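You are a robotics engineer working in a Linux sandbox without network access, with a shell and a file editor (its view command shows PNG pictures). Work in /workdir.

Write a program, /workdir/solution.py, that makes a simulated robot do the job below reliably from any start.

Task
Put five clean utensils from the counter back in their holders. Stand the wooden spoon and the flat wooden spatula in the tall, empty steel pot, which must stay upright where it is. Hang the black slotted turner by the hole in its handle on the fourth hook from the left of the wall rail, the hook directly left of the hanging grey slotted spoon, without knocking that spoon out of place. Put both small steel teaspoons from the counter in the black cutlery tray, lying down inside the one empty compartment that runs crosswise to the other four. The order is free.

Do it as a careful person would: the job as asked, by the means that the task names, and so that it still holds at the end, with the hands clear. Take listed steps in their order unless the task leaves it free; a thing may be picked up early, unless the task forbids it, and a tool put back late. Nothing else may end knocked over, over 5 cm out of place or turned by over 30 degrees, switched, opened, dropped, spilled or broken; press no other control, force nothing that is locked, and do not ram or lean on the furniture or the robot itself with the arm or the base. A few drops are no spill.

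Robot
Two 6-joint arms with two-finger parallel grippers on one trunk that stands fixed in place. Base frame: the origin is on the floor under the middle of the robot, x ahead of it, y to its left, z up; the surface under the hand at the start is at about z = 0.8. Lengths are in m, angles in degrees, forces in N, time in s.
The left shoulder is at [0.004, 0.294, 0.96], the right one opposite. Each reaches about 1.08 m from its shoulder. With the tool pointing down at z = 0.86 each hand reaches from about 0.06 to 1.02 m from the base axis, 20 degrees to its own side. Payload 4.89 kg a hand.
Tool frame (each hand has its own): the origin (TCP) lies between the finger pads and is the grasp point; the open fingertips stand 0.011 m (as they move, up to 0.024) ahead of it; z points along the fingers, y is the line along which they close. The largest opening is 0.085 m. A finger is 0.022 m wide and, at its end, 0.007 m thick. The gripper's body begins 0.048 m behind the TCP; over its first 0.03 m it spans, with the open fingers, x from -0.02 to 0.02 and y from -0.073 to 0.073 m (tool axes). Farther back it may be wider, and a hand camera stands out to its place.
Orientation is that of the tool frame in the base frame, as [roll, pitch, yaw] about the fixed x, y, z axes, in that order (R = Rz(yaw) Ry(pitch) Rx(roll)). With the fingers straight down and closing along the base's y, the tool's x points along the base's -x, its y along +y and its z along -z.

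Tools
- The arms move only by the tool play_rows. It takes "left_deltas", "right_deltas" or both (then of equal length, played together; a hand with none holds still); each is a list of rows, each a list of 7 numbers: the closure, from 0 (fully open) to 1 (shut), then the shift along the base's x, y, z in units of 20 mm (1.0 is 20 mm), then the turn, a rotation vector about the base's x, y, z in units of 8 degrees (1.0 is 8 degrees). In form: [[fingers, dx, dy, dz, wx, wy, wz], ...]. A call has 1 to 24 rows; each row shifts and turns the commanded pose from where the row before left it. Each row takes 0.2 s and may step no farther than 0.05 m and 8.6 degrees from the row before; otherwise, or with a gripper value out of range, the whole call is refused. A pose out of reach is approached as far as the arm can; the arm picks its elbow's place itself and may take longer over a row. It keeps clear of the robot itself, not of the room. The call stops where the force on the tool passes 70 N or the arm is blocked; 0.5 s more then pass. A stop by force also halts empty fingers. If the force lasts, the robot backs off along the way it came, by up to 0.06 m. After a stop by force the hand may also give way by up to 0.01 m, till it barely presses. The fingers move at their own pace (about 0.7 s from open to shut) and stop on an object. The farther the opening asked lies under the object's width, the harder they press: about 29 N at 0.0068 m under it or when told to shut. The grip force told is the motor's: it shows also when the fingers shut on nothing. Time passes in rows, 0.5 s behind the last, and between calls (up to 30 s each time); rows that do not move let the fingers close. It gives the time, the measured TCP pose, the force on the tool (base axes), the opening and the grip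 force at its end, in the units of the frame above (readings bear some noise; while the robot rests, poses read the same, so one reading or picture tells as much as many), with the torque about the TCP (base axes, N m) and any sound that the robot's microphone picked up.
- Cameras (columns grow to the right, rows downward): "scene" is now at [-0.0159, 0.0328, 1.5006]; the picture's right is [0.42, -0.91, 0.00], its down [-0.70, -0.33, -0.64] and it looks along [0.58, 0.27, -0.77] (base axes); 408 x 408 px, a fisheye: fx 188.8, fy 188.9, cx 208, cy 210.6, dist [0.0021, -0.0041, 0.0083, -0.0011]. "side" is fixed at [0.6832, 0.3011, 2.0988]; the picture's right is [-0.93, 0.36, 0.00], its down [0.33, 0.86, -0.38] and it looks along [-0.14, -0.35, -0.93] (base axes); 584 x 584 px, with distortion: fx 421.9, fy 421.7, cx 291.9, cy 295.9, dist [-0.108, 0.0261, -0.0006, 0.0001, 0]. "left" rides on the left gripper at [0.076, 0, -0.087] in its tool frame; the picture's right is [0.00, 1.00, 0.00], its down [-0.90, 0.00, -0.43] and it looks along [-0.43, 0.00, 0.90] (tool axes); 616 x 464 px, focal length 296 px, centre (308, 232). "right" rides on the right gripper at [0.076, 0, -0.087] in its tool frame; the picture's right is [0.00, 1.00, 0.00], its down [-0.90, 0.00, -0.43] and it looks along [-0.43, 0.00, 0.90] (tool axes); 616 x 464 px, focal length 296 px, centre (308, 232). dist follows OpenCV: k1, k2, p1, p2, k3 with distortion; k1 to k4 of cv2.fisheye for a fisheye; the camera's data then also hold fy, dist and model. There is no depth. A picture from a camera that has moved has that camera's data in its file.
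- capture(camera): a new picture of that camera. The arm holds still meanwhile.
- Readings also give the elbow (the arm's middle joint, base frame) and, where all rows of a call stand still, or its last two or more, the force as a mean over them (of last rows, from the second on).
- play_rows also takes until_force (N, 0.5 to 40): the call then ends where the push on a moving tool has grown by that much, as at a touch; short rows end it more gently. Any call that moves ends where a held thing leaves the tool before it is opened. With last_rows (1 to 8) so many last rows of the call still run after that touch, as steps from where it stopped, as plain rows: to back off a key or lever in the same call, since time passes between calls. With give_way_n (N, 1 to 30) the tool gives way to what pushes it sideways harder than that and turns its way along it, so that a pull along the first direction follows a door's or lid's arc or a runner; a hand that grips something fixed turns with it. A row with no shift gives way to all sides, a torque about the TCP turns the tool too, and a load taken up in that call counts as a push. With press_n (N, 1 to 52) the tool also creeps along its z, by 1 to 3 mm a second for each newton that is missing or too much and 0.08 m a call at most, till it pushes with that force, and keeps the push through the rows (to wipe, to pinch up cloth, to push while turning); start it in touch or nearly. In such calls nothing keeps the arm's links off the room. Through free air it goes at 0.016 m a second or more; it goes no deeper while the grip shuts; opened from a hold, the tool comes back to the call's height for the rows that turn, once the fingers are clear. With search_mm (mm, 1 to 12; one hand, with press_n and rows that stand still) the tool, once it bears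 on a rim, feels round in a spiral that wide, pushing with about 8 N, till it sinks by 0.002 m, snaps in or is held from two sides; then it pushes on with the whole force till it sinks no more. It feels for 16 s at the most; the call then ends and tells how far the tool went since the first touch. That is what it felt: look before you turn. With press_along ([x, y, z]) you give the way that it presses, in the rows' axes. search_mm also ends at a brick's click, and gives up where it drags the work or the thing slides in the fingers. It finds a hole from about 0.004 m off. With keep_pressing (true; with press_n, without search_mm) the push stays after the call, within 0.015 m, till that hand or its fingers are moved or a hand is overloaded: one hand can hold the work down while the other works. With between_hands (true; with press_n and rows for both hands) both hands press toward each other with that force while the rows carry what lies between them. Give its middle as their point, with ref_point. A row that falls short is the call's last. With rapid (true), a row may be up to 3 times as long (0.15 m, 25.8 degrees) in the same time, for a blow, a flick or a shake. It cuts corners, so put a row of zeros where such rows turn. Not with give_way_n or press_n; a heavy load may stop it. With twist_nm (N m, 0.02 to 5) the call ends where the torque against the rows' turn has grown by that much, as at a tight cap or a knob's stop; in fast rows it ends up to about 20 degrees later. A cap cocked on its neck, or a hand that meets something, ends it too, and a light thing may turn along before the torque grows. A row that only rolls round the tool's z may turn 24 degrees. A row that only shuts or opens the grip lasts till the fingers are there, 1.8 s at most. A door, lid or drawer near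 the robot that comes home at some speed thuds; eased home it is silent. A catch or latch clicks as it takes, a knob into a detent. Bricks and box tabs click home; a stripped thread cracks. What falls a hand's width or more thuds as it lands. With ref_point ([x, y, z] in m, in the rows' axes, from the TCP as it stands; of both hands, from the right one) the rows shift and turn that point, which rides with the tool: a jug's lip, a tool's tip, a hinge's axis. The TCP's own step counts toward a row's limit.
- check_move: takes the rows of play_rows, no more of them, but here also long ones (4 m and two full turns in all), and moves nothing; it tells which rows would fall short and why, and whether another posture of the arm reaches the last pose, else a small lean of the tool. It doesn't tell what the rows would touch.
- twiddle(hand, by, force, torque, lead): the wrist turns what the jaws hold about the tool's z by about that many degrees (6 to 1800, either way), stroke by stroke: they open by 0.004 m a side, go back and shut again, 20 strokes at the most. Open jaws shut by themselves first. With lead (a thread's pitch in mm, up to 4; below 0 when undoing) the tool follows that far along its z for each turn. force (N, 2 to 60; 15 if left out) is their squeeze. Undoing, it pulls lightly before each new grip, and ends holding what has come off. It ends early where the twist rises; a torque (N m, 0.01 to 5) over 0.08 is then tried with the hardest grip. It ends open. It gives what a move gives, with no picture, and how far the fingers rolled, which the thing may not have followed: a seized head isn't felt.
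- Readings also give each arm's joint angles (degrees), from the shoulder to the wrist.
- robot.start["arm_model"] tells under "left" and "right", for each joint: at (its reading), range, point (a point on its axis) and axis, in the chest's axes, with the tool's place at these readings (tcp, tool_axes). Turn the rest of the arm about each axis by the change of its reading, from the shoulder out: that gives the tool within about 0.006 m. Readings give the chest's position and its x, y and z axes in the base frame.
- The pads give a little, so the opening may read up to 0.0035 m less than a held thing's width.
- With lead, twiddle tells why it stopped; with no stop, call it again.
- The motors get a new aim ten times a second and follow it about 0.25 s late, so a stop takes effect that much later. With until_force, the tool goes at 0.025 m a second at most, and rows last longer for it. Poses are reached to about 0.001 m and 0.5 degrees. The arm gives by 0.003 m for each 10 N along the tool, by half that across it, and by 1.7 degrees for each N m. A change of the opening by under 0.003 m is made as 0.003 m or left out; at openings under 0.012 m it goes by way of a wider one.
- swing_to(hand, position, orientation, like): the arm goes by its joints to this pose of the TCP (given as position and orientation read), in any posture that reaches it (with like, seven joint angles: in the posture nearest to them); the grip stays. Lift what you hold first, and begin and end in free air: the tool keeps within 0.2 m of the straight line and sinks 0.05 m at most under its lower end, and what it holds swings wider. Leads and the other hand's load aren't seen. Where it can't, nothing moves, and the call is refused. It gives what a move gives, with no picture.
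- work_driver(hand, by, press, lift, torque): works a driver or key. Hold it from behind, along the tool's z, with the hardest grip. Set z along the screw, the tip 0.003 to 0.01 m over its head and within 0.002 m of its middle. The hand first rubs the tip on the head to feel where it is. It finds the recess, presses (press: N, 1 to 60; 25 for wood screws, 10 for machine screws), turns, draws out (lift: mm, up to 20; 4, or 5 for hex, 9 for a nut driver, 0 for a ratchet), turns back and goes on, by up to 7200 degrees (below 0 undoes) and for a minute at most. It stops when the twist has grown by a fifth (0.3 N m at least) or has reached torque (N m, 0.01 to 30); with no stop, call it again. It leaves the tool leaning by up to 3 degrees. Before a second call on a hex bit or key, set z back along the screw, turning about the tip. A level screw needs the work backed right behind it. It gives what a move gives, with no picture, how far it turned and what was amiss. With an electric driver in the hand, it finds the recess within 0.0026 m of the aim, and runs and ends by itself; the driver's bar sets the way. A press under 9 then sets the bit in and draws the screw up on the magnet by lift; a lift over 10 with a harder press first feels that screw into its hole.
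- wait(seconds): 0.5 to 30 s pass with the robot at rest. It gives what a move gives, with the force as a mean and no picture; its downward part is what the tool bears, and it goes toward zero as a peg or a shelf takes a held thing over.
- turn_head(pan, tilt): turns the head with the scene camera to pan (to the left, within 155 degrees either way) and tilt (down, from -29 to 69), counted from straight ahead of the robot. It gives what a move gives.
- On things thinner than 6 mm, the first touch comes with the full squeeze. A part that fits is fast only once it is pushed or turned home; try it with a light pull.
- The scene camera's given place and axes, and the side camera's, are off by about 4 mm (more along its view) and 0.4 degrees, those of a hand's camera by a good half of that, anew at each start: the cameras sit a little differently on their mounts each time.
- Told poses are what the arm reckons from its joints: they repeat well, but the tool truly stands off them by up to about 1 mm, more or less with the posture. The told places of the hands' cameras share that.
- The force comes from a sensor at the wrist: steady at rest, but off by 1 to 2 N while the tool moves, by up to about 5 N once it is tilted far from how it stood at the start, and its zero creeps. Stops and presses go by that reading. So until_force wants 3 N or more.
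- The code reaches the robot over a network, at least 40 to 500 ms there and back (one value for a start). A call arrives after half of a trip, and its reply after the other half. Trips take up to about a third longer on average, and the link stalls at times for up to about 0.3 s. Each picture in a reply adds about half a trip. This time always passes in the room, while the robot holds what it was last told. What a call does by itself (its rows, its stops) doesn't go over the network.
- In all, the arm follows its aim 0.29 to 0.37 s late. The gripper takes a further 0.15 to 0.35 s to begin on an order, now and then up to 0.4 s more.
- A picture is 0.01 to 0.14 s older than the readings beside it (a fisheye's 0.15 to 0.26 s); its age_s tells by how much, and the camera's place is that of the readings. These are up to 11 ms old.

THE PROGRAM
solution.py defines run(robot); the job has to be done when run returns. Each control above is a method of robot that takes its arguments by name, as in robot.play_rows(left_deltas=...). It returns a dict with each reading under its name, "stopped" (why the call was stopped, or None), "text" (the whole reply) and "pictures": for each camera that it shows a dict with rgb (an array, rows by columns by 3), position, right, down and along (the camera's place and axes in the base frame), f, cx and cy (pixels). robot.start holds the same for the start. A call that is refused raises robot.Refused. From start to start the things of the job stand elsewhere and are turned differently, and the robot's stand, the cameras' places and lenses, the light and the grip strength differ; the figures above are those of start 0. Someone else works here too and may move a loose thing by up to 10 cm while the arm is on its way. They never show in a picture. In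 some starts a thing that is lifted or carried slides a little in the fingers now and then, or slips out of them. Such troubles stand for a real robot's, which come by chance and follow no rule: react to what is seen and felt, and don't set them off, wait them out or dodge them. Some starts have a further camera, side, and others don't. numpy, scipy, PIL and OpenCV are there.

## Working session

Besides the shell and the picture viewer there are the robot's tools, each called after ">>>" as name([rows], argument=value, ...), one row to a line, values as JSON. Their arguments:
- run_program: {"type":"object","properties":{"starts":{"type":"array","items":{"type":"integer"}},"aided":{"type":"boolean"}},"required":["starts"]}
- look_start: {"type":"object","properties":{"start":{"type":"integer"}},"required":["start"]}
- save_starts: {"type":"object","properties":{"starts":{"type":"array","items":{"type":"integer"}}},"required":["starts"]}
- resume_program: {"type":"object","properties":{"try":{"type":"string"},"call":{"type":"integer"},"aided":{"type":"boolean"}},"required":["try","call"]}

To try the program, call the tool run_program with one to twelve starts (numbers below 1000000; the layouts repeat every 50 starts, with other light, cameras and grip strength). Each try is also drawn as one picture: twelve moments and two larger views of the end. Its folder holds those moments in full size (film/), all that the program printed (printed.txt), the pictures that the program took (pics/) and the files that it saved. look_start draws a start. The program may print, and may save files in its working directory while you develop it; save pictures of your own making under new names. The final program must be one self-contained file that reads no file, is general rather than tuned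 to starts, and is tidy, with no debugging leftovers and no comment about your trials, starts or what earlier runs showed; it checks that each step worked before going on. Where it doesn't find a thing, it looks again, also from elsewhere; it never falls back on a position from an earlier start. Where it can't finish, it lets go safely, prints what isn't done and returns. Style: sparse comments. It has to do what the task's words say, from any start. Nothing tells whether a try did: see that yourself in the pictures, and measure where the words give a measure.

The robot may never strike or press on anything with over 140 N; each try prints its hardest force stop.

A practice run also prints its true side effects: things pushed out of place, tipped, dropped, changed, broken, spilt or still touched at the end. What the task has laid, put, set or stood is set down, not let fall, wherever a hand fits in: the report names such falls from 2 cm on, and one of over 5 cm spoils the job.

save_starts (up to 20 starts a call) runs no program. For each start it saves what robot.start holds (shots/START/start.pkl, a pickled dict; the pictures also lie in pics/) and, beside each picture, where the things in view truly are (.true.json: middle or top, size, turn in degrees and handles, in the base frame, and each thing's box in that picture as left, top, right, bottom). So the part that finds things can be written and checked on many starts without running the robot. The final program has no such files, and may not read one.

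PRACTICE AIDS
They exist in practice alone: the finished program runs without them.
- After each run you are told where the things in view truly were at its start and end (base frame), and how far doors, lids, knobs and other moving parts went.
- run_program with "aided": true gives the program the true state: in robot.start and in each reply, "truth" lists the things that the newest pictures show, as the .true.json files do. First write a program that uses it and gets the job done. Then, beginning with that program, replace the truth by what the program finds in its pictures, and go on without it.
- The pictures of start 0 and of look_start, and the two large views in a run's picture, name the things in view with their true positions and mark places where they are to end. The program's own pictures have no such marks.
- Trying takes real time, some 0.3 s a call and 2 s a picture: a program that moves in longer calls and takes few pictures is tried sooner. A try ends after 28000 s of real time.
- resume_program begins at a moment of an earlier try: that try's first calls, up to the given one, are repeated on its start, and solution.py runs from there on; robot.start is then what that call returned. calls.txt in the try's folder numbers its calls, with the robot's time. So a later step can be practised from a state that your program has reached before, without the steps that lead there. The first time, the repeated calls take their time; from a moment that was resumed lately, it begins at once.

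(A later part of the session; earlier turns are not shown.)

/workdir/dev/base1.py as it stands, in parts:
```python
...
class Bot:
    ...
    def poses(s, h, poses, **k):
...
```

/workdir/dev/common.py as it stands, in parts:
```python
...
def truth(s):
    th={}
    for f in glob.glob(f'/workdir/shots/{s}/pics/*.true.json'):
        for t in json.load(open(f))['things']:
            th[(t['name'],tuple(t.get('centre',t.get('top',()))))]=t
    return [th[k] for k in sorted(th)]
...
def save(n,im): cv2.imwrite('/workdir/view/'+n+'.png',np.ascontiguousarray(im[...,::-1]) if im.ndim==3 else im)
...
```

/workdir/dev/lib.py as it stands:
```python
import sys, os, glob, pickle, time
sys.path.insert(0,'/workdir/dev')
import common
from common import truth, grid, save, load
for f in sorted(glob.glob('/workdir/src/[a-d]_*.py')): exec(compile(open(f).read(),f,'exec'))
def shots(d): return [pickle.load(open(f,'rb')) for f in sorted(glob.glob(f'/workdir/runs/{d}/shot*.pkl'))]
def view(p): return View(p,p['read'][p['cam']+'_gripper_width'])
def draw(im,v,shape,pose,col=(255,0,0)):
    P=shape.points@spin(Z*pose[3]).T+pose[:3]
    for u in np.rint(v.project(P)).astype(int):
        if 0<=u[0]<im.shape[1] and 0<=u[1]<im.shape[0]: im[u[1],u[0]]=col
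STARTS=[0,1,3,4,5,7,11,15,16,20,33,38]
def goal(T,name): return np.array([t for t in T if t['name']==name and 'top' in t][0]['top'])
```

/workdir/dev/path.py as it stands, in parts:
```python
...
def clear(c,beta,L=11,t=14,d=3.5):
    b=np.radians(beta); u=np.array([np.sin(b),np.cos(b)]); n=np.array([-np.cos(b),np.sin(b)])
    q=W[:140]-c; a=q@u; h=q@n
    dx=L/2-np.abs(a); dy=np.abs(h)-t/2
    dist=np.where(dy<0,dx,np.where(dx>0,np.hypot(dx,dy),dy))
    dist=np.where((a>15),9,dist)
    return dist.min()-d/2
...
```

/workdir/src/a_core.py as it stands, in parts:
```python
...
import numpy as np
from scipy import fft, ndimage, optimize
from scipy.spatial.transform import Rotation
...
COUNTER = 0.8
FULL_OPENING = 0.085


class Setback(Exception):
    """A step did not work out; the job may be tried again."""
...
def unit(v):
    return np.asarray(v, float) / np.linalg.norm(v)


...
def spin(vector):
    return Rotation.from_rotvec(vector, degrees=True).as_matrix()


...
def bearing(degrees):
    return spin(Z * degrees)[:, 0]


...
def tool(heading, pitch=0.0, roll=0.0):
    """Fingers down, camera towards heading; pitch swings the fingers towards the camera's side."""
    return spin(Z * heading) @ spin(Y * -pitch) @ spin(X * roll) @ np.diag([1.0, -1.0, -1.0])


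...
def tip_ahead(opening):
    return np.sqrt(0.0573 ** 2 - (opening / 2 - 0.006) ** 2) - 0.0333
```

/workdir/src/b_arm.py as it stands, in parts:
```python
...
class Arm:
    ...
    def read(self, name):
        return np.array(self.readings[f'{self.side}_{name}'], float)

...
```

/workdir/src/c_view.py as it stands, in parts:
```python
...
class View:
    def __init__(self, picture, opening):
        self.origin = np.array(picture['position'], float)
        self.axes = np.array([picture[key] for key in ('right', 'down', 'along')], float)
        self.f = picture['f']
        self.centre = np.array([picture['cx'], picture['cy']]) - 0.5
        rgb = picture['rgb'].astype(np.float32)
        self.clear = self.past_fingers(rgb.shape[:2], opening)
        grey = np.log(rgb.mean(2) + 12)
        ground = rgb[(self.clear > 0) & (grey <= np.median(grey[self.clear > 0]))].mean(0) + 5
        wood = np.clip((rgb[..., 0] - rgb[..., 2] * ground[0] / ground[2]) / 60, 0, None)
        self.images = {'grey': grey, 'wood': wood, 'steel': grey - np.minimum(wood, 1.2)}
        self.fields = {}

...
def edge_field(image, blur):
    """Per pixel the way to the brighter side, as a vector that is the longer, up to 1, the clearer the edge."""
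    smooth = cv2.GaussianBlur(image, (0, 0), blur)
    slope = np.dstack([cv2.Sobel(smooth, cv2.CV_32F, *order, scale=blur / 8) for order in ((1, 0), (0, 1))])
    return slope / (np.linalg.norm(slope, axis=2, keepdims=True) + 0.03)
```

View /workdir/view/a.png

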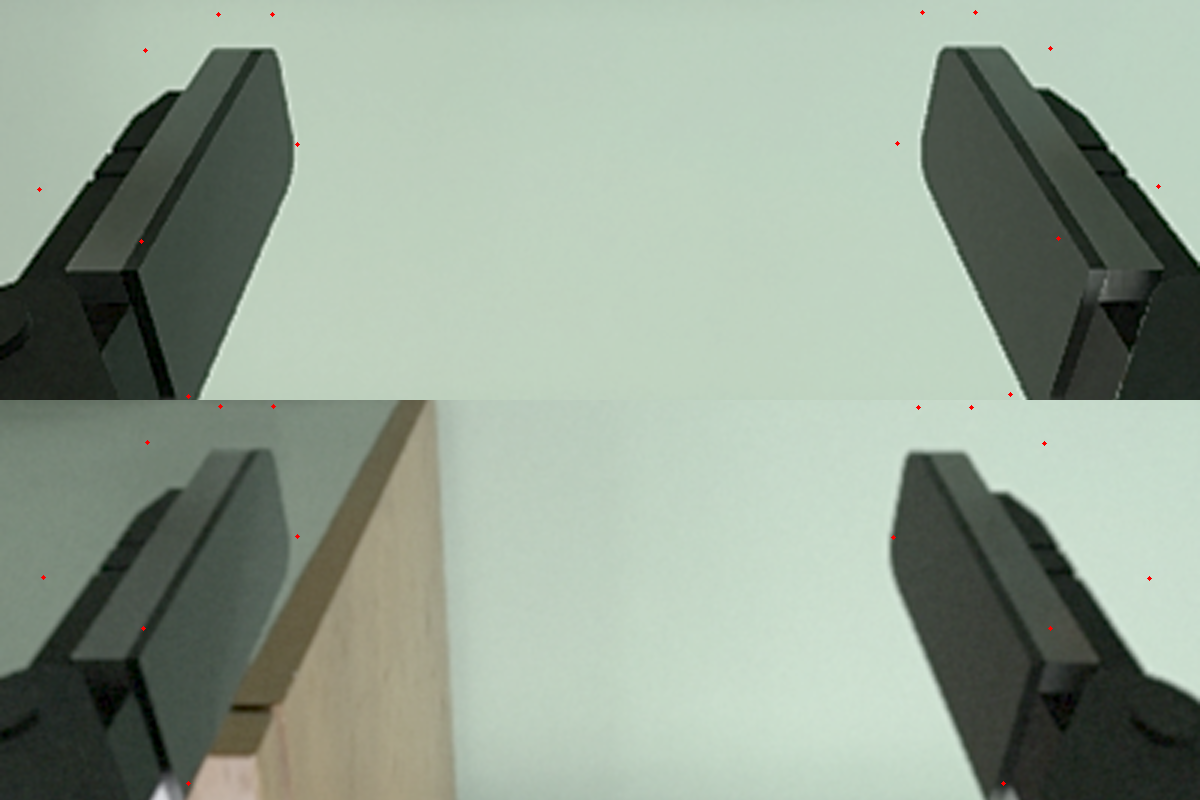

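```bash
cd /workdir
cd src; rm c_view.py; cat > c_shapes.py <<'E'

# ---------------------------------------------------------------- what things look like (mm)

class Shape:
    """An outline, as parts that must all show, each a list of strokes with the thing to their left.
    Polarity says how surely the thing is brighter (up to 1) or darker (down to -1) than what is behind it."""

    def __init__(self, parts, channel='grey', polarity=0.0, step=0.002, R=np.eye(3)):
        points, tangents, labels = [], [], []
        for label, strokes in enumerate(parts):
            for stroke in strokes:
                stroke = np.asarray(stroke, float) @ R.T / 1000
                run = np.r_[0, np.cumsum(np.linalg.norm(np.diff(stroke, axis=0), axis=1))]
                at = np.linspace(0, run[-1], max(int(run[-1] / step), 3) + 1)
                knots = np.column_stack([np.interp(at, run, column) for column in stroke.T])
                chords = np.diff(knots, axis=0)
                points.append(knots[:-1] + chords / 2)
                tangents.append(chords / np.linalg.norm(chords, axis=1, keepdims=True))
                labels += [label] * len(chords)
        self.points, self.tangents, self.labels = np.vstack(points), np.vstack(tangents), np.array(labels)
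        self.reach = np.linalg.norm(self.points[:, :2], axis=1).max()
        self.round = np.linalg.norm(self.points[:, :2], axis=1).min() > 0.9 * self.reach
        self.channel, self.weights = channel, (polarity, 1 - abs(polarity))


def sides(sections, sight=-Z):
    """Both edges of a body along x as seen along sight; sections are (x, half width, half thickness, height)."""
    x, wide, thick, height = np.array(sections, float).T
    _, ny, nz = unit(np.cross(X, sight))
    extent = np.hypot(wide * ny, thick * nz) + 1e-9
    middle = np.column_stack([x, 0 * x, height])
    aside = np.column_stack([0 * x, wide ** 2 * ny / extent, thick ** 2 * nz / extent])
    return [middle - aside, (middle + aside)[::-1]]


def oval(centre, length, width, thickness, height):
    t = np.radians(np.linspace(165, 0, 23))
    return [(centre + length * c, width * s, thickness * s, height) for c, s in zip(np.cos(t), np.sin(t))]


def ridge(line, width, sight=-Z):
    """Both edges of a thin bar along a line of points."""
    line = np.array(line, float)
    aside = np.cross(sight, np.gradient(line, axis=0))
    aside *= width / 2 / np.linalg.norm(aside, axis=1, keepdims=True)
    return [line + aside, (line - aside)[::-1]]


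def ring(radius, width, height):
    quarters = [[bearing(a) * (radius - width / 2) + Z * height for a in range(q, q + 91, 6)] for q in range(0, 360, 90)]
    return Shape([ridge(quarter, width) for quarter in quarters], polarity=0.5, step=0.004)


TEASPOON_BODY = [[(-70, 0, 0, 1), (-68, 3.2, 1, 1), (-60, 4.2, 1, 1), (-40, 3.7, 1, 3), (-15, 3, 1, 7), (5, 2.2, 1, 11),
                  (20, 2.2, 1, 13)], oval(46, 24, 14.5, 1, 10.5)]
SPOON_BODY = [[(-150, 0, 0, 6), (-148, 5, 4, 6), (-143, 7, 5.5, 6), (64, 5.8, 5.5, 6)], oval(107, 43.5, 24.5, 4, 8)]
SPATULA_BODY = [[(-151, 0, 0, 6), (-148, 7, 4, 6), (-139, 9.7, 5.5, 6), (-126, 9, 5.5, 6), (-112, 6.8, 5.5, 6), (73, 5.7, 5, 6)],
                [(75, 6, 3, 5), (103, 28.5, 4, 6), (144, 28.5, 1, 10), (149, 0, 0, 10)]]
TURNER_BODY = [[(-168, 0, 0, 8), (-167.5, 3.3, 2.5, 8), (-166, 6.3, 4.3, 8), (-162, 10, 6, 8.2), (-155, 12.2, 7, 8.5),
                (-135, 12.7, 7.7, 9.3), (-110, 12.3, 7.6, 10.3), (-80, 10.5, 7, 11.5), (-44, 8, 6, 13)],
               [(-42, 4, 3, 13), (0, 4, 3, 17), (48, 4, 3, 10)],
               [(60, 22, 1, 7), (85, 36, 1, 4), (150, 40, 1, 2), (161, 32, 1, 2), (163, 0, 0, 2)]]
SLOTS = [edge for y in (-20, -6.6, 6.6, 20) for edge in ridge([(90, y, 4), (141, y, 2)], 4)]
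HOLE = np.array([-0.155, 0, 0.0085])

TEASPOON = Shape(map(sides, TEASPOON_BODY), 'steel', 0.6)
SPOON = Shape(map(sides, SPOON_BODY), 'wood', 0.7)
SPATULA = Shape(map(sides, SPATULA_BODY), 'wood', 0.7)
TURNER = Shape([sides(TURNER_BODY[0]), sides(TURNER_BODY[1]), sides(TURNER_BODY[2]) + SLOTS])
TRAY = Shape([[edge for y in (-177, 177) for edge in ridge([(-125, y, 50), (125, y, 50)], 6)],
              [edge for x in (-142, 142) for edge in ridge([(x, -160, 50), (x, 160, 50)], 6)],
              ridge([(-130, 105, 44), (130, 105, 44)], 3),
              [edge for x in (-68, 0, 68) for edge in ridge([(x, -165, 44), (x, 100, 44)], 3)]], polarity=0.3, step=0.006)
POT, LARGE_BOWL, SMALL_BOWL = ring(63, 5.5, 116), ring(112, 6, 64), ring(76, 5, 50)


def hook_shape(sight):
    """A rail hook from its free tip: prong, seat and stem."""
    prong = [(0, 0, 0), (1.3, 0, -12.4), (2.2, 0, -15.4), (4.6, 0, -18), (8.3, 0, -19)]
    seat = [(8.3, 0, -19), (21, 0, -19), (24.5, 0, -18), (27.1, 0, -15.5), (28, 0, -12)]
    return Shape([ridge(line, 3.5, sight) for line in (prong, seat, [(28, 0, -12), (28, 0, 28)])], 'fine', step=0.001)


def finger_shape(R):
    """The open fingers' pads as their own camera sees them."""
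    strokes = [[(-11, 42.5, -18), (-11, 42.5, 5)], [(-7, 42.5, 11), (7, 42.5, 11)], [(9.8, 43.5, 9.8), (9.8, 48.5, 9.8)],
               [(11, 49.5, 6), (11, 49.5, 1)]]
    return Shape([[np.array(stroke)[::side] * [1, side, 1] for stroke in strokes] for side in (1, -1)], 'grey', 1.0, 0.0007, R)

E
cat > d_view.py <<'E'

# ---------------------------------------------------------------- seeing

def edge_field(image, blur, knee):
    """Per pixel the way to the brighter side, as a vector that is the longer, up to 1, the clearer the edge."""
    smooth = cv2.GaussianBlur(image, (0, 0), blur)
    slope = np.dstack([cv2.Sobel(smooth, cv2.CV_32F, *order, scale=blur / 8) for order in ((1, 0), (0, 1))])
    return slope / (np.linalg.norm(slope, axis=2, keepdims=True) + knee)


class View:
    """A hand camera's picture. Poses of shapes in it are (x, y, z, angle about an axis)."""

    def __init__(self, picture, offset, opening=None):
        self.origin = np.array(picture['position']) + offset
        self.axes = np.array([picture[key] for key in ('right', 'down', 'along')], float)
        self.f, self.centre = picture['f'], np.array([picture['cx'], picture['cy']]) - 0.5
        rgb = picture['rgb'].astype(np.float32)
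        self.clear = np.ones(rgb.shape[:2], np.float32)
        if opening is not None:
            self.mask_fingers(opening)
        plain = rgb.mean(2)
        grey = np.log(plain + 12)
        ground = rgb[(self.clear > 0) & (plain <= np.median(plain[self.clear > 0]))].mean(0) + 5
        wood = np.clip((rgb[..., 0] - rgb[..., 2] * ground[0] / ground[2]) / 60, 0, None)
        self.images = {'grey': grey, 'wood': wood, 'steel': grey - np.minimum(wood, 1.2), 'fine': plain / 500}
        self.fields = {}

    def mask_fingers(self, opening):
        half, tip = opening / 2, tip_ahead(opening)
        slabs = [[(0.011, half - 0.001, half + 0.009, tip), (0.012, half - 0.001, half + 0.016, tip - 0.04)],
                 [(0.018, half - 0.001, half + 0.03, tip - 0.04), (0.022, half - 0.001, 0.076, -0.07)]]
        for slab in slabs:
            for side in (1, -1):
                corners = np.array([(end * x, side * y, z) for x, *ys, z in slab for y in ys for end in (1, -1)])
                seen = (corners - CAMERA) @ CAMERA_AXES.T
                pixels = self.centre + self.f * seen[:, :2] / seen[:, 2:]
                cv2.fillConvexPoly(self.clear, cv2.convexHull(pixels.astype(np.int32)), 0)
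        self.clear[-18:] = 0

    def project(self, points):
        seen = (points - self.origin) @ self.axes.T
        return self.centre + self.f * seen[..., :2] / np.maximum(seen[..., 2:], 1e-3)

    def sample(self, image, pixels):
        grid = np.clip(pixels, -9, 9999).astype(np.float32).reshape(-1, pixels.shape[-2], 2)
        return cv2.remap(image, grid, None, cv2.INTER_LINEAR).reshape(pixels.shape[:-1] + image.shape[2:])

    def agreement(self, shape, poses, blur, axis=Z):
        """For each pose, how well each point of the outline lies along an edge."""
        key = shape.channel, blur
        if key not in self.fields:
            self.fields[key] = edge_field(self.images[shape.channel], blur, 0.03) * self.clear[..., None]
        turns = spin(poses[:, 3:] * -axis)
        points = shape.points @ turns + poses[:, None, :3]
        pixels = self.project(points)
        along = self.project(points + 0.0005 * shape.tangents @ turns) - pixels
        edges = self.sample(self.fields[key], pixels)
        strength = np.hypot(edges[..., 0], edges[..., 1])
        cosine = edges[..., 0] * along[..., 1] - edges[..., 1] * along[..., 0]
        cosine /= strength * np.hypot(along[..., 0], along[..., 1]) + 1e-9
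        return strength * (shape.weights[0] * cosine + shape.weights[1] * (2 * cosine ** 2 - 1))

    def parts(self, shape, pose, axis=Z):
        """For each part its mean agreement and the share of it that is in sight."""
        def pixels(points):
            return self.project(points @ spin(axis * -pose[3]) + pose[:3])

        agree = self.agreement(shape, pose[None], 1.0, axis)[0]
        seen = self.sample(self.clear, pixels(shape.points))
        if shape.channel == 'steel':
            around = [shape.points + gap * np.cross(shape.tangents, Z) for gap in (0.004, 0.007, 0.01)]
            shades = self.sample(self.images['steel'], pixels(np.array([shape.points * [1, 0.4, 1], *around])))
            agree = (agree + seen * np.tanh((shades[0] - shades[1:].max(0)) / 0.3)) / 2
        sizes, in_sight = np.bincount(shape.labels), np.bincount(shape.labels, seen)
        return np.bincount(shape.labels, agree) / np.maximum(in_sight, 0.4 * sizes), in_sight / sizes

    def score(self, shape, pose, axis=Z, whole=True):
        """From 0 (chance) to 1, held down by the weakest part. Unless whole, parts out of sight do not count."""
        parts, shares = self.parts(shape, pose, axis)
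        parts = parts if whole else parts[shares > 0.3]
        return (parts.min() + parts.mean()) / 2 if len(parts) else 0.0

    def search(self, shape, area, cell, count):
        """Likely poses of a shape that lies on the counter, within area (x0, x1, y0, y1)."""
        pad = int(shape.reach / cell) + 2
        xs, ys = (np.arange(area[i] - pad * cell, area[i + 1] + pad * cell, cell) for i in (0, 2))
        height = COUNTER + shape.points[:, 2].mean()
        pixels = self.project(np.stack([*np.meshgrid(xs, ys), np.full((len(ys), len(xs)), height)], -1))
        blur = 0.35 * cell * self.f / (self.origin[2] - height)
        field = edge_field(self.sample(cv2.GaussianBlur(self.images[shape.channel], (0, 0), blur), pixels), 0.8, 0.03)
        field = (field[..., 1] - 1j * field[..., 0]) * cv2.erode(self.sample(self.clear, pixels), np.ones((5, 5)))
        size = [cv2.getOptimalDFTSize(n) for n in field.shape]
        spectra = [fft.fft2(harmonic, size) for harmonic in (field, field ** 2 / (abs(field) + 1e-6))]
        best = np.full((len(ys) - 2 * pad, len(xs) - 2 * pad), -np.inf, np.float32)
        best_yaw = np.zeros_like(best)
        for yaw in np.arange(0, 360, 360 if shape.round else np.degrees(1.3 * cell / shape.reach)):
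            turn = spin(Z * -yaw)
            spots = np.rint((shape.points @ turn)[:, 1::-1] / cell).astype(int)
            tangents = shape.tangents @ turn @ [1, 1j, 0]
            total = 0
            for power, (weight, spectrum) in enumerate(zip(shape.weights, spectra), 1):
                if weight:
                    stencil = np.zeros(size, np.complex64)
                    np.add.at(stencil, tuple(spots.T), weight * tangents ** power)
                    total = total + spectrum * fft.fft2(stencil).conj()
            match = fft.ifft2(total).real[pad:len(ys) - pad, pad:len(xs) - pad]
            best_yaw[match > best] = yaw
            best = np.maximum(best, match)
        peaks = np.argwhere(best == ndimage.maximum_filter(best, int(0.02 / cell)))
        peaks = peaks[np.argsort(-best[tuple(peaks.T)])[:count]]
        return [self.settle(shape, (xs[j + pad], ys[i + pad], COUNTER, best_yaw[i, j])) for i, j in peaks]

    def settle(self, shape, pose, span=0.0):
        """The best fitting pose on the counter near the given one."""
        moves = [X, Y] if shape.round else [X, Y, turning(shape.reach)]
        return fit([self], shape, pose, moves, [span] * len(moves))


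def turning(radius):
    """The move of a pose's angle that carries a point at this radius by one metre."""
    return 0, 0, 0, np.degrees(1 / radius)


def fit(views, shape, pose, moves, spans=(), axis=Z):
    """Varies a pose by the moves till the outline fits best, after a scan over the spans (m) of the moves."""
    def best(trials, blur):
        chunks = np.array_split(trials, len(trials) // 3000 + 1)
        return np.concatenate([sum(view.agreement(shape, chunk, blur, axis).sum(1) for view in views) for chunk in chunks]).argmax()

    def mix(ranges):
        return np.stack(np.meshgrid(*ranges), -1).reshape(-1, len(moves)) @ moves

    moves = np.array([np.r_[move, 0][:4] for move in moves])
    pose = np.r_[pose, 0.0][:4]
    pixel = np.linalg.norm(views[0].origin - pose[:3]) / views[0].f
    if any(spans):
        trials = pose + mix([np.linspace(-span, span, 2 * int(span / pixel / 2) + 1) * (span > 2 * pixel) for span in spans])
        pose = trials[best(trials, 1.5)]
    steps = mix([(0, -pixel, pixel)] * len(moves))
    for blur, size in ((1.5, 1), (1.0, 0.5), (1.0, 0.2)):
        for _ in range(6):
            step = best(pose + size * steps, blur)
            if step == 0:
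                break
            pose = pose + size * steps[step]
    return pose

E
python - <<'E'
s=open('a_core.py').read()
s=s.replace("FULL_OPENING = 0.085\n","""FULL_OPENING = 0.085
CAMERA = np.array([0.076, 0, -0.087])
CAMERA_AXES = np.array([[0, 1, 0], [-0.9025, 0, -0.4308], [-0.4308, 0, 0.9025]])
""").replace("fft, ndimage, optimize","fft, ndimage")
open('a_core.py','w').write(s)
s=open('../dev/lib.py').read()
s=s.replace("def view(p): return View(p,p['read'][p['cam']+'_gripper_width'])","def view(p,off=np.zeros(3),mask=True): return View(p,Arm(None,p['read'],p['cam']).pose[1]@off,p['read'][p['cam']+'_gripper_width'] if mask else None)")
s=s.replace("""def draw(im,v,shape,pose,col=(255,0,0)):
    P=shape.points@spin(Z*pose[3]).T+pose[:3]
    for u in np.rint(v.project(P)).astype(int):""","""def draw(im,v,shape,pose,col=(255,0,0),axis=Z,k=1,o=(0,0)):
    P=shape.points@spin(axis*pose[3]).T+pose[:3]
    for u in np.rint((v.project(P)-o+0.5)*k-0.5).astype(int):""")
open('../dev/lib.py','w').write(s)
E
cd ../dev; cat > v9.py <<'E'
from lib import *
np.set_printoptions(precision=1,suppress=True,linewidth=200)
D=[];E=[];ims=[]
for s in STARTS:
    S=shots(f'008_start{s}'); T=truth(s)
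    for k,side in enumerate(('left','right')):
        p=S[4+k]; v=view(p,mask=False); P,R=Arm(None,p['read'],side).pose
        sh=finger_shape(R); q=fit([v],sh,P,R.T,[0.007]*3); d=-R.T@(q[:3]-P)
        # independent estimate from things with known places
        items=[]
        for pp in (S[k],S[k+2]):
            w=view(pp)
            for t in T:
                shp={'teaspoon':TEASPOON,'turner':TURNER,'wooden spoon':SPOON,'wooden spatula':SPATULA}.get(t['name'])
                if shp: items.append((w,shp,np.array([*t['centre'][:2],0.8,t['yaw']])))
            items.append((w,POT,np.r_[goal(T,'oil pot')[:2],0.8,0])); items.append((w,TRAY,np.r_[goal(T,'cutlery tray')[:2]-[0,.138],0.8,0]))
        A=[];b=[]
        for w,shp,pose in items:
            if w.parts(shp,pose)[1].min()<0.7: continue
            f=w.settle(shp,pose,0.008)
            if w.score(shp,f)<0.5: continue
            r=(pose[:3]+[0,0,shp.points[:,2].mean()]-w.origin); r/=-r[2]
            A+=[[1,0,r[0]],[0,1,r[1]]]; b+=list(pose[:2]-f[:2])
        e=np.linalg.lstsq(np.array(A),np.array(b),rcond=None)[0]; res=np.std(np.array(A)@e-b)
        e=tool(180).T@e
        print(s,side,d*1000,round(v.score(sh,q),2),'| things',e*1000,len(b)//2,round(res*1000,1)); D.append(d);E.append(e)
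        if len(ims)<2:
            im=cv2.resize((255*(p['rgb'][270:400,110:510]/255.)**0.6).astype(np.uint8),None,fx=3,fy=3,interpolation=cv2.INTER_CUBIC); draw(im,v,sh,q,k=3,o=(110,270)); ims.append(im)
D=np.array(D)*1000;E=np.array(E)*1000
print('mean',D.mean(0),E.mean(0),'sd',D.std(0),E.std(0),'diff sd',(D-E).std(0))
save('a',grid(ims[:1],1))
E
python v9.py
```

```text
0 left [ 0.3 -1.3  4.2] 0.92 | things [ 3.  -1.1  5.9] 7 1.4
0 right [ 0.1 -2.6  4.3] 0.83 | things [ 0.7 -0.7  4.9] 6 1.7
1 left [ 1.5 -0.3 -1.8] 0.91 | things [ 1.1  1.1 -0.2] 8 0.9
1 right [3.8 1.1 1. ] 0.62 | things [3.5 0.7 1.9] 6 1.0
3 left [ 1.5  2.7 -0.4] 0.92 | things [ 0.8  3.  -2.6] 9 0.8
3 right [ 4.4  0.7 -6.3] 0.83 | things [ 5.5  1.1 -3.7] 7 1.0
4 left [ 0.4  3.1 -0.5] 0.92 | things [ 2.3  2.6 -1.1] 7 0.8
4 right [ 0.  -0.1  0.8] 0.85 | things [ 0.2  0.3 -0.9] 6 0.4
5 left [-1.3  2.   1.1] 0.92 | things [-1.1  3.1 -1.1] 8 1.0
5 right [-0.6 -0.5  3.6] 0.77 | things [-0.3 -1.6  2.4] 9 1.3
7 left [-0.6  1.1  1.4] 0.92 | things [0.1 2.2 1.5] 8 0.9
7 right [ 1.9  1.1 -0.6] 0.66 | things [-0.1  0.8 -0. ] 6 1.5
11 left [ 0.2 -3.2 -2.6] 0.92 | things [ 0.4 -2.8 -5.9] 6 1.0
11 right [ 1.3 -0.8  1.2] 0.83 | things [-1.2 -0.5  3.6] 4 0.9
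15 left [-4.3 -0.2  2.6] 0.91 | things [-3.3  1.9  2.6] 7 0.6
15 right [ 3.1 -0.1 -5.8] 0.6 | things [ 2.6  1.1 -3.4] 5 1.4
16 left [-0.1  0.8 -0.4] 0.93 | things [ 0.8  1.  -1.4] 8 1.1
16 right [ 4.1  2.7 -3.6] 0.86 | things [ 4.7  3.2 -2.3] 6 0.9
20 left [-0.7  1.8  1.9] 0.93 | things [0.2 3.1 1.8] 7 0.8
20 right [ 2.5 -3.3  0.6] 0.87 | things [ 2.  -2.2  2. ] 6 1.2
33 left [-1.4 -1.9  0.6] 0.92 | things [-0.1 -1.6  0.1] 8 0.9
33 right [0.2 1.  1.6] 0.81 | things [0.1 1.1 1.6] 8 1.2
38 left [ 0.3  1.  -0.2] 0.93 | things [ 1.4  1.3 -4.5] 6 0.7
38 right [-2.7  0.5  1.2] 0.8 | things [-2.   0.6  1.5] 8 1.3
mean [0.6 0.2 0.2] [0.9 0.7 0.1] sd [2.  1.7 2.6] [2.  1.7 2.9] diff sd [1.1 0.7 1.7]
```

View /workdir/view/a.png

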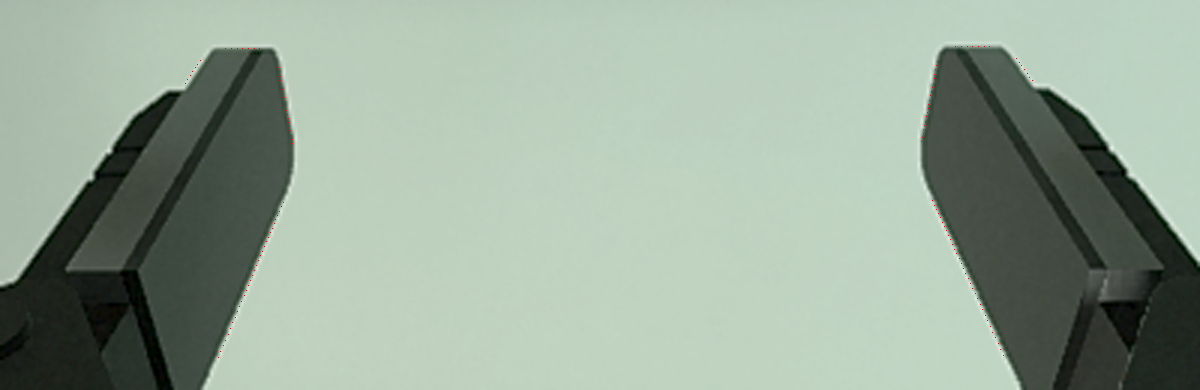

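```bash
cd /workdir/src; python - <<'E'
s=open('c_shapes.py').read()
s=s.replace("np.array(stroke)[::side] * [1, side, 1] for stroke in strokes] for side in (1, -1)], 'grey', 1.0,","np.array(stroke)[::-side] * [1, side, 1] for stroke in strokes] for side in (1, -1)], 'grey', -1.0,")
s=s.replace('''def finger_shape''','''def handle_shape(R, sight, length=124, channel='grey'):
    """A black handle, turned by R, from its hole."""
    sections = np.array(TURNER_BODY[0]) - [1000 * HOLE[0], 0, 0, 1000 * HOLE[2]]
    return Shape([sides(sections[sections[:, 0] <= length - 13], R.T @ sight)], channel, -1.0, 0.001, R)


def finger_shape''')
open('c_shapes.py','w').write(s)
E
cd ../dev; cat >> lib.py <<'E'
def calib(p):
    v=view(p,mask=False); P,R=Arm(None,p['read'],p['cam']).pose
    q=fit([v],finger_shape(R),P,R.T,[0.007]*3); return -R.T@(q[:3]-P)
E
cat > v10.py <<'E'
from lib import *
np.set_printoptions(precision=1,suppress=True,linewidth=200)
HANG=spin(Y*90)@spin(X*180)
ims=[]
for s in STARTS:
    S=shots(f'008_start{s}'); T=truth(s); t0=time.time()
    V=[view(p,calib(p)) for p in S[4:6]][::-1]
    seat=goal(T,'fourth utensil rail hook'); tip=seat+[-0.014,0,0.0175]
    sh=Shape([sides(np.array(TURNER_BODY[0])-[-155,0,0,8.5])],'grey',-1.0,0.006,HANG)
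    q=fit(V,sh,(0.91,-0.12,1.4),[2*X,Y,2*Z],[0.05,0.22,0.05])
    sh=handle_shape(HANG,X); q=fit(V,sh,q,[X,Y,Z])
    hs=hook_shape(X)
    h=fit(V,hs,q[:3]+[-0.014,0.093,0.024],[X,Y,Z],[0.008,0.04,0.008])
    print(s,(q[:3]-seat)*1000,[round(v.score(sh,q),2) for v in V],(h[:3]-tip)*1000,[round(v.score(hs,h),2) for v in V],round(time.time()-t0,1))
    if s in (0,15):
      for p,v in zip(S[4:6][::-1],V):
        o=np.rint(v.project(tip)).astype(int)-[90,70]
        im=cv2.resize(p['rgb'][o[1]:o[1]+110,o[0]:o[0]+120],None,fx=2.5,fy=2.5,interpolation=cv2.INTER_CUBIC); draw(im,v,sh,q,k=2.5,o=o); draw(im,v,hs,h,k=2.5,o=o); ims.append(im)
S=shots('005_start0')+shots('006_start0'); tip=np.array([0.873,-0.057,1.4225]); im2=[]
for i in (5,6,8,9,10,11,12,13,14,15,16,17,19):
    p=S[i]; v=view(p); P,Rt=Arm(None,p['read'],'right').pose
    R=Rt@tool(180,-15).T@spin(Z*180); H=P+Rt@[-0.092,0,0.0445]
    if i==19: R=spin(Y*90)@spin(X*180); H=np.array([0.887,-0.057,1.402])
    if i==5: hs=hook_shape(unit(tip-v.origin)); h=fit([v],hs,tip,[X,Z],[0.008]*2); print('hook',(h[:3]-tip)*1000,v.parts(hs,h)[0]*100)
    if i==6: h2=fit([v],hs,tip,[X,Z],[0.008]*2); print('hook',(h2[:3]-tip)*1000,v.parts(hs,h2)[0]*100)
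    sh=handle_shape(R,unit(H-v.origin),89,'fine'); q=fit([v],sh,H,[X,Z,turning(0.06)],[0.01]*3,Y)
    print(i,(q[:3]-H)*1000,round(q[3],1),round(v.score(sh,q,Y),2),(q[:3]-h[:3])*1000)
    if i in (6,10,13):
        o=np.rint(v.project(tip)).astype(int)-[45,40]
        im=cv2.resize(p['rgb'][o[1]:o[1]+80,o[0]:o[0]+90],None,fx=4.44,fy=4.44,interpolation=cv2.INTER_CUBIC); draw(im,v,sh,q,k=4.44,o=o,axis=Y); draw(im,v,hs,h,k=4.44,o=o); im2.append(im[::-1,::-1])
save('a',np.vstack([grid(ims,4),grid(im2,3)]))
E
python v10.py
```

```text
/workdir/src/c_shapes.py:45: RuntimeWarning: divide by zero encountered in divide
  aside *= width / 2 / np.linalg.norm(aside, axis=1, keepdims=True)
/workdir/src/c_shapes.py:45: RuntimeWarning: invalid value encountered in multiply
  aside *= width / 2 / np.linalg.norm(aside, axis=1, keepdims=True)
Traceback (most recent call last):
  File "/workdir/dev/v10.py", line 12, in <module>
    hs=hook_shape(X)
  File "/workdir/src/c_shapes.py", line 81, in hook_shape
    return Shape([ridge(line, 3.5, sight) for line in (prong, seat, [(28, 0, -12), (28, 0, 28)])], 'fine', step=0.001)
  File "/workdir/src/c_shapes.py", line 14, in __init__
    at = np.linspace(0, run[-1], max(int(run[-1] / step), 3) + 1)
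                                     ~~~^^^^^^^^^^^^^^^^
ValueError: cannot convert float NaN to integer
```

View /workdir/view/a.png

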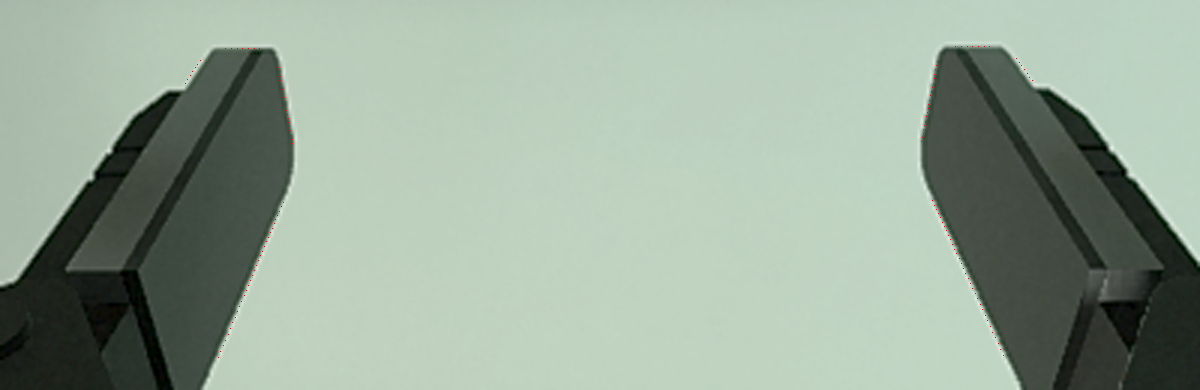

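```bash
cd /workdir/dev; sed -i 's/hs=hook_shape(X)$/hs=hook_shape(unit(q[:3]+Y*0.093-V[0].origin))/' v10.py; python v10.py && echo OK
```

```text
0 [  6.  -94.6  -0.4] [np.float64(0.89), np.float64(0.85)] [-3.1 -1.9  1.4] [np.float64(0.24), np.float64(0.19)] 1.5
1 [ -1.3 -91.6  -3.4] [np.float64(0.89), np.float64(0.91)] [5.7 1.4 5.8] [np.float64(0.16), np.float64(0.21)] 1.5
3 [  3.6 -93.2  -4.1] [np.float64(0.91), np.float64(0.87)] [ 0.1 -0.2  2.1] [np.float64(0.36), np.float64(0.19)] 1.8
4 [  6.1 -93.9  -1.7] [np.float64(0.92), np.float64(0.86)] [ 2.4 -0.5 -0.7] [np.float64(0.26), np.float64(0.2)] 1.5
5 [  2.2 -92.2  -4.4] [np.float64(0.91), np.float64(0.86)] [-0.8  0.5  1.5] [np.float64(0.3), np.float64(0.24)] 1.5
7 [  3.6 -92.7  -3.5] [np.float64(0.91), np.float64(0.9)] [-1.1  0.6  0.8] [np.float64(0.27), np.float64(0.18)] 1.6
11 [  5.3 -92.7  -4.4] [np.float64(0.91), np.float64(0.9)] [-4.9 -0.  -4.3] [np.float64(0.24), np.float64(0.17)] 1.5
15 [  2.4 -92.7  -2.6] [np.float64(0.92), np.float64(0.9)] [-1.1  0.6 -2.1] [np.float64(0.24), np.float64(0.19)] 1.5
16 [  4.6 -92.8  -2.1] [np.float64(0.93), np.float64(0.89)] [ 0.2  0.7 -1.2] [np.float64(0.25), np.float64(0.19)] 1.6
20 [  4.2 -93.9  -2.6] [np.float64(0.92), np.float64(0.87)] [ 0.8 -0.4 -0.8] [np.float64(0.26), np.float64(0.22)] 1.4
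33 [  4.8 -93.2  -2.9] [np.float64(0.91), np.float64(0.84)] [-0.3  0.6  2.9] [np.float64(0.3), np.float64(0.25)] 1.3
38 [  3.4 -93.9  -2.8] [np.float64(0.91), np.float64(0.85)] [-1.  -0.9  2.1] [np.float64(0.33), np.float64(0.17)] 1.3
hook [2. 0. 2.] [19.5 14.5 28.4]
5 [2.3 0.  3.7] -0.5 0.46 [-26.9   1.4  20.6]
hook [2.1 0.  2.1] [18.4 13.3 23.8]
6 [2.7 0.  4.3] -1.2 0.45 [-2.7  0.3 16.2]
8 [2.6 0.  4.1] -1.0 0.49 [-2.9  0.1  8.6]
9 [2.8 0.  4.3] -1.2 0.5 [-1.6  0.6  2.5]
10 [2.6 0.  4.1] -1.2 0.48 [ 0.3  0.3 -3.8]
11 [2.5 0.  3.9] -1.0 0.49 [  2.    0.5 -10. ]
12 [1.8 0.  3.8] -1.0 0.47 [  2.3   0.3 -12.7]
13 [1.3 0.  3.9] -1.3 0.47 [  3.8  -0.  -13.9]
14 [1.1 0.  3.6] -1.0 0.49 [  5.1   0.1 -15.5]
15 [0.7 0.  3.3] -1.9 0.51 [  7.3   0.4 -18. ]
16 [0.7 0.  2.6] -1.2 0.59 [ 10.    0.9 -19.6]
17 [0.7 0.  2.4] -1.1 0.61 [ 11.8   0.2 -20.5]
19 [-0.4  0.   1.9] -1.5 0.62 [ 11.7   0.  -20.6]
OK
```

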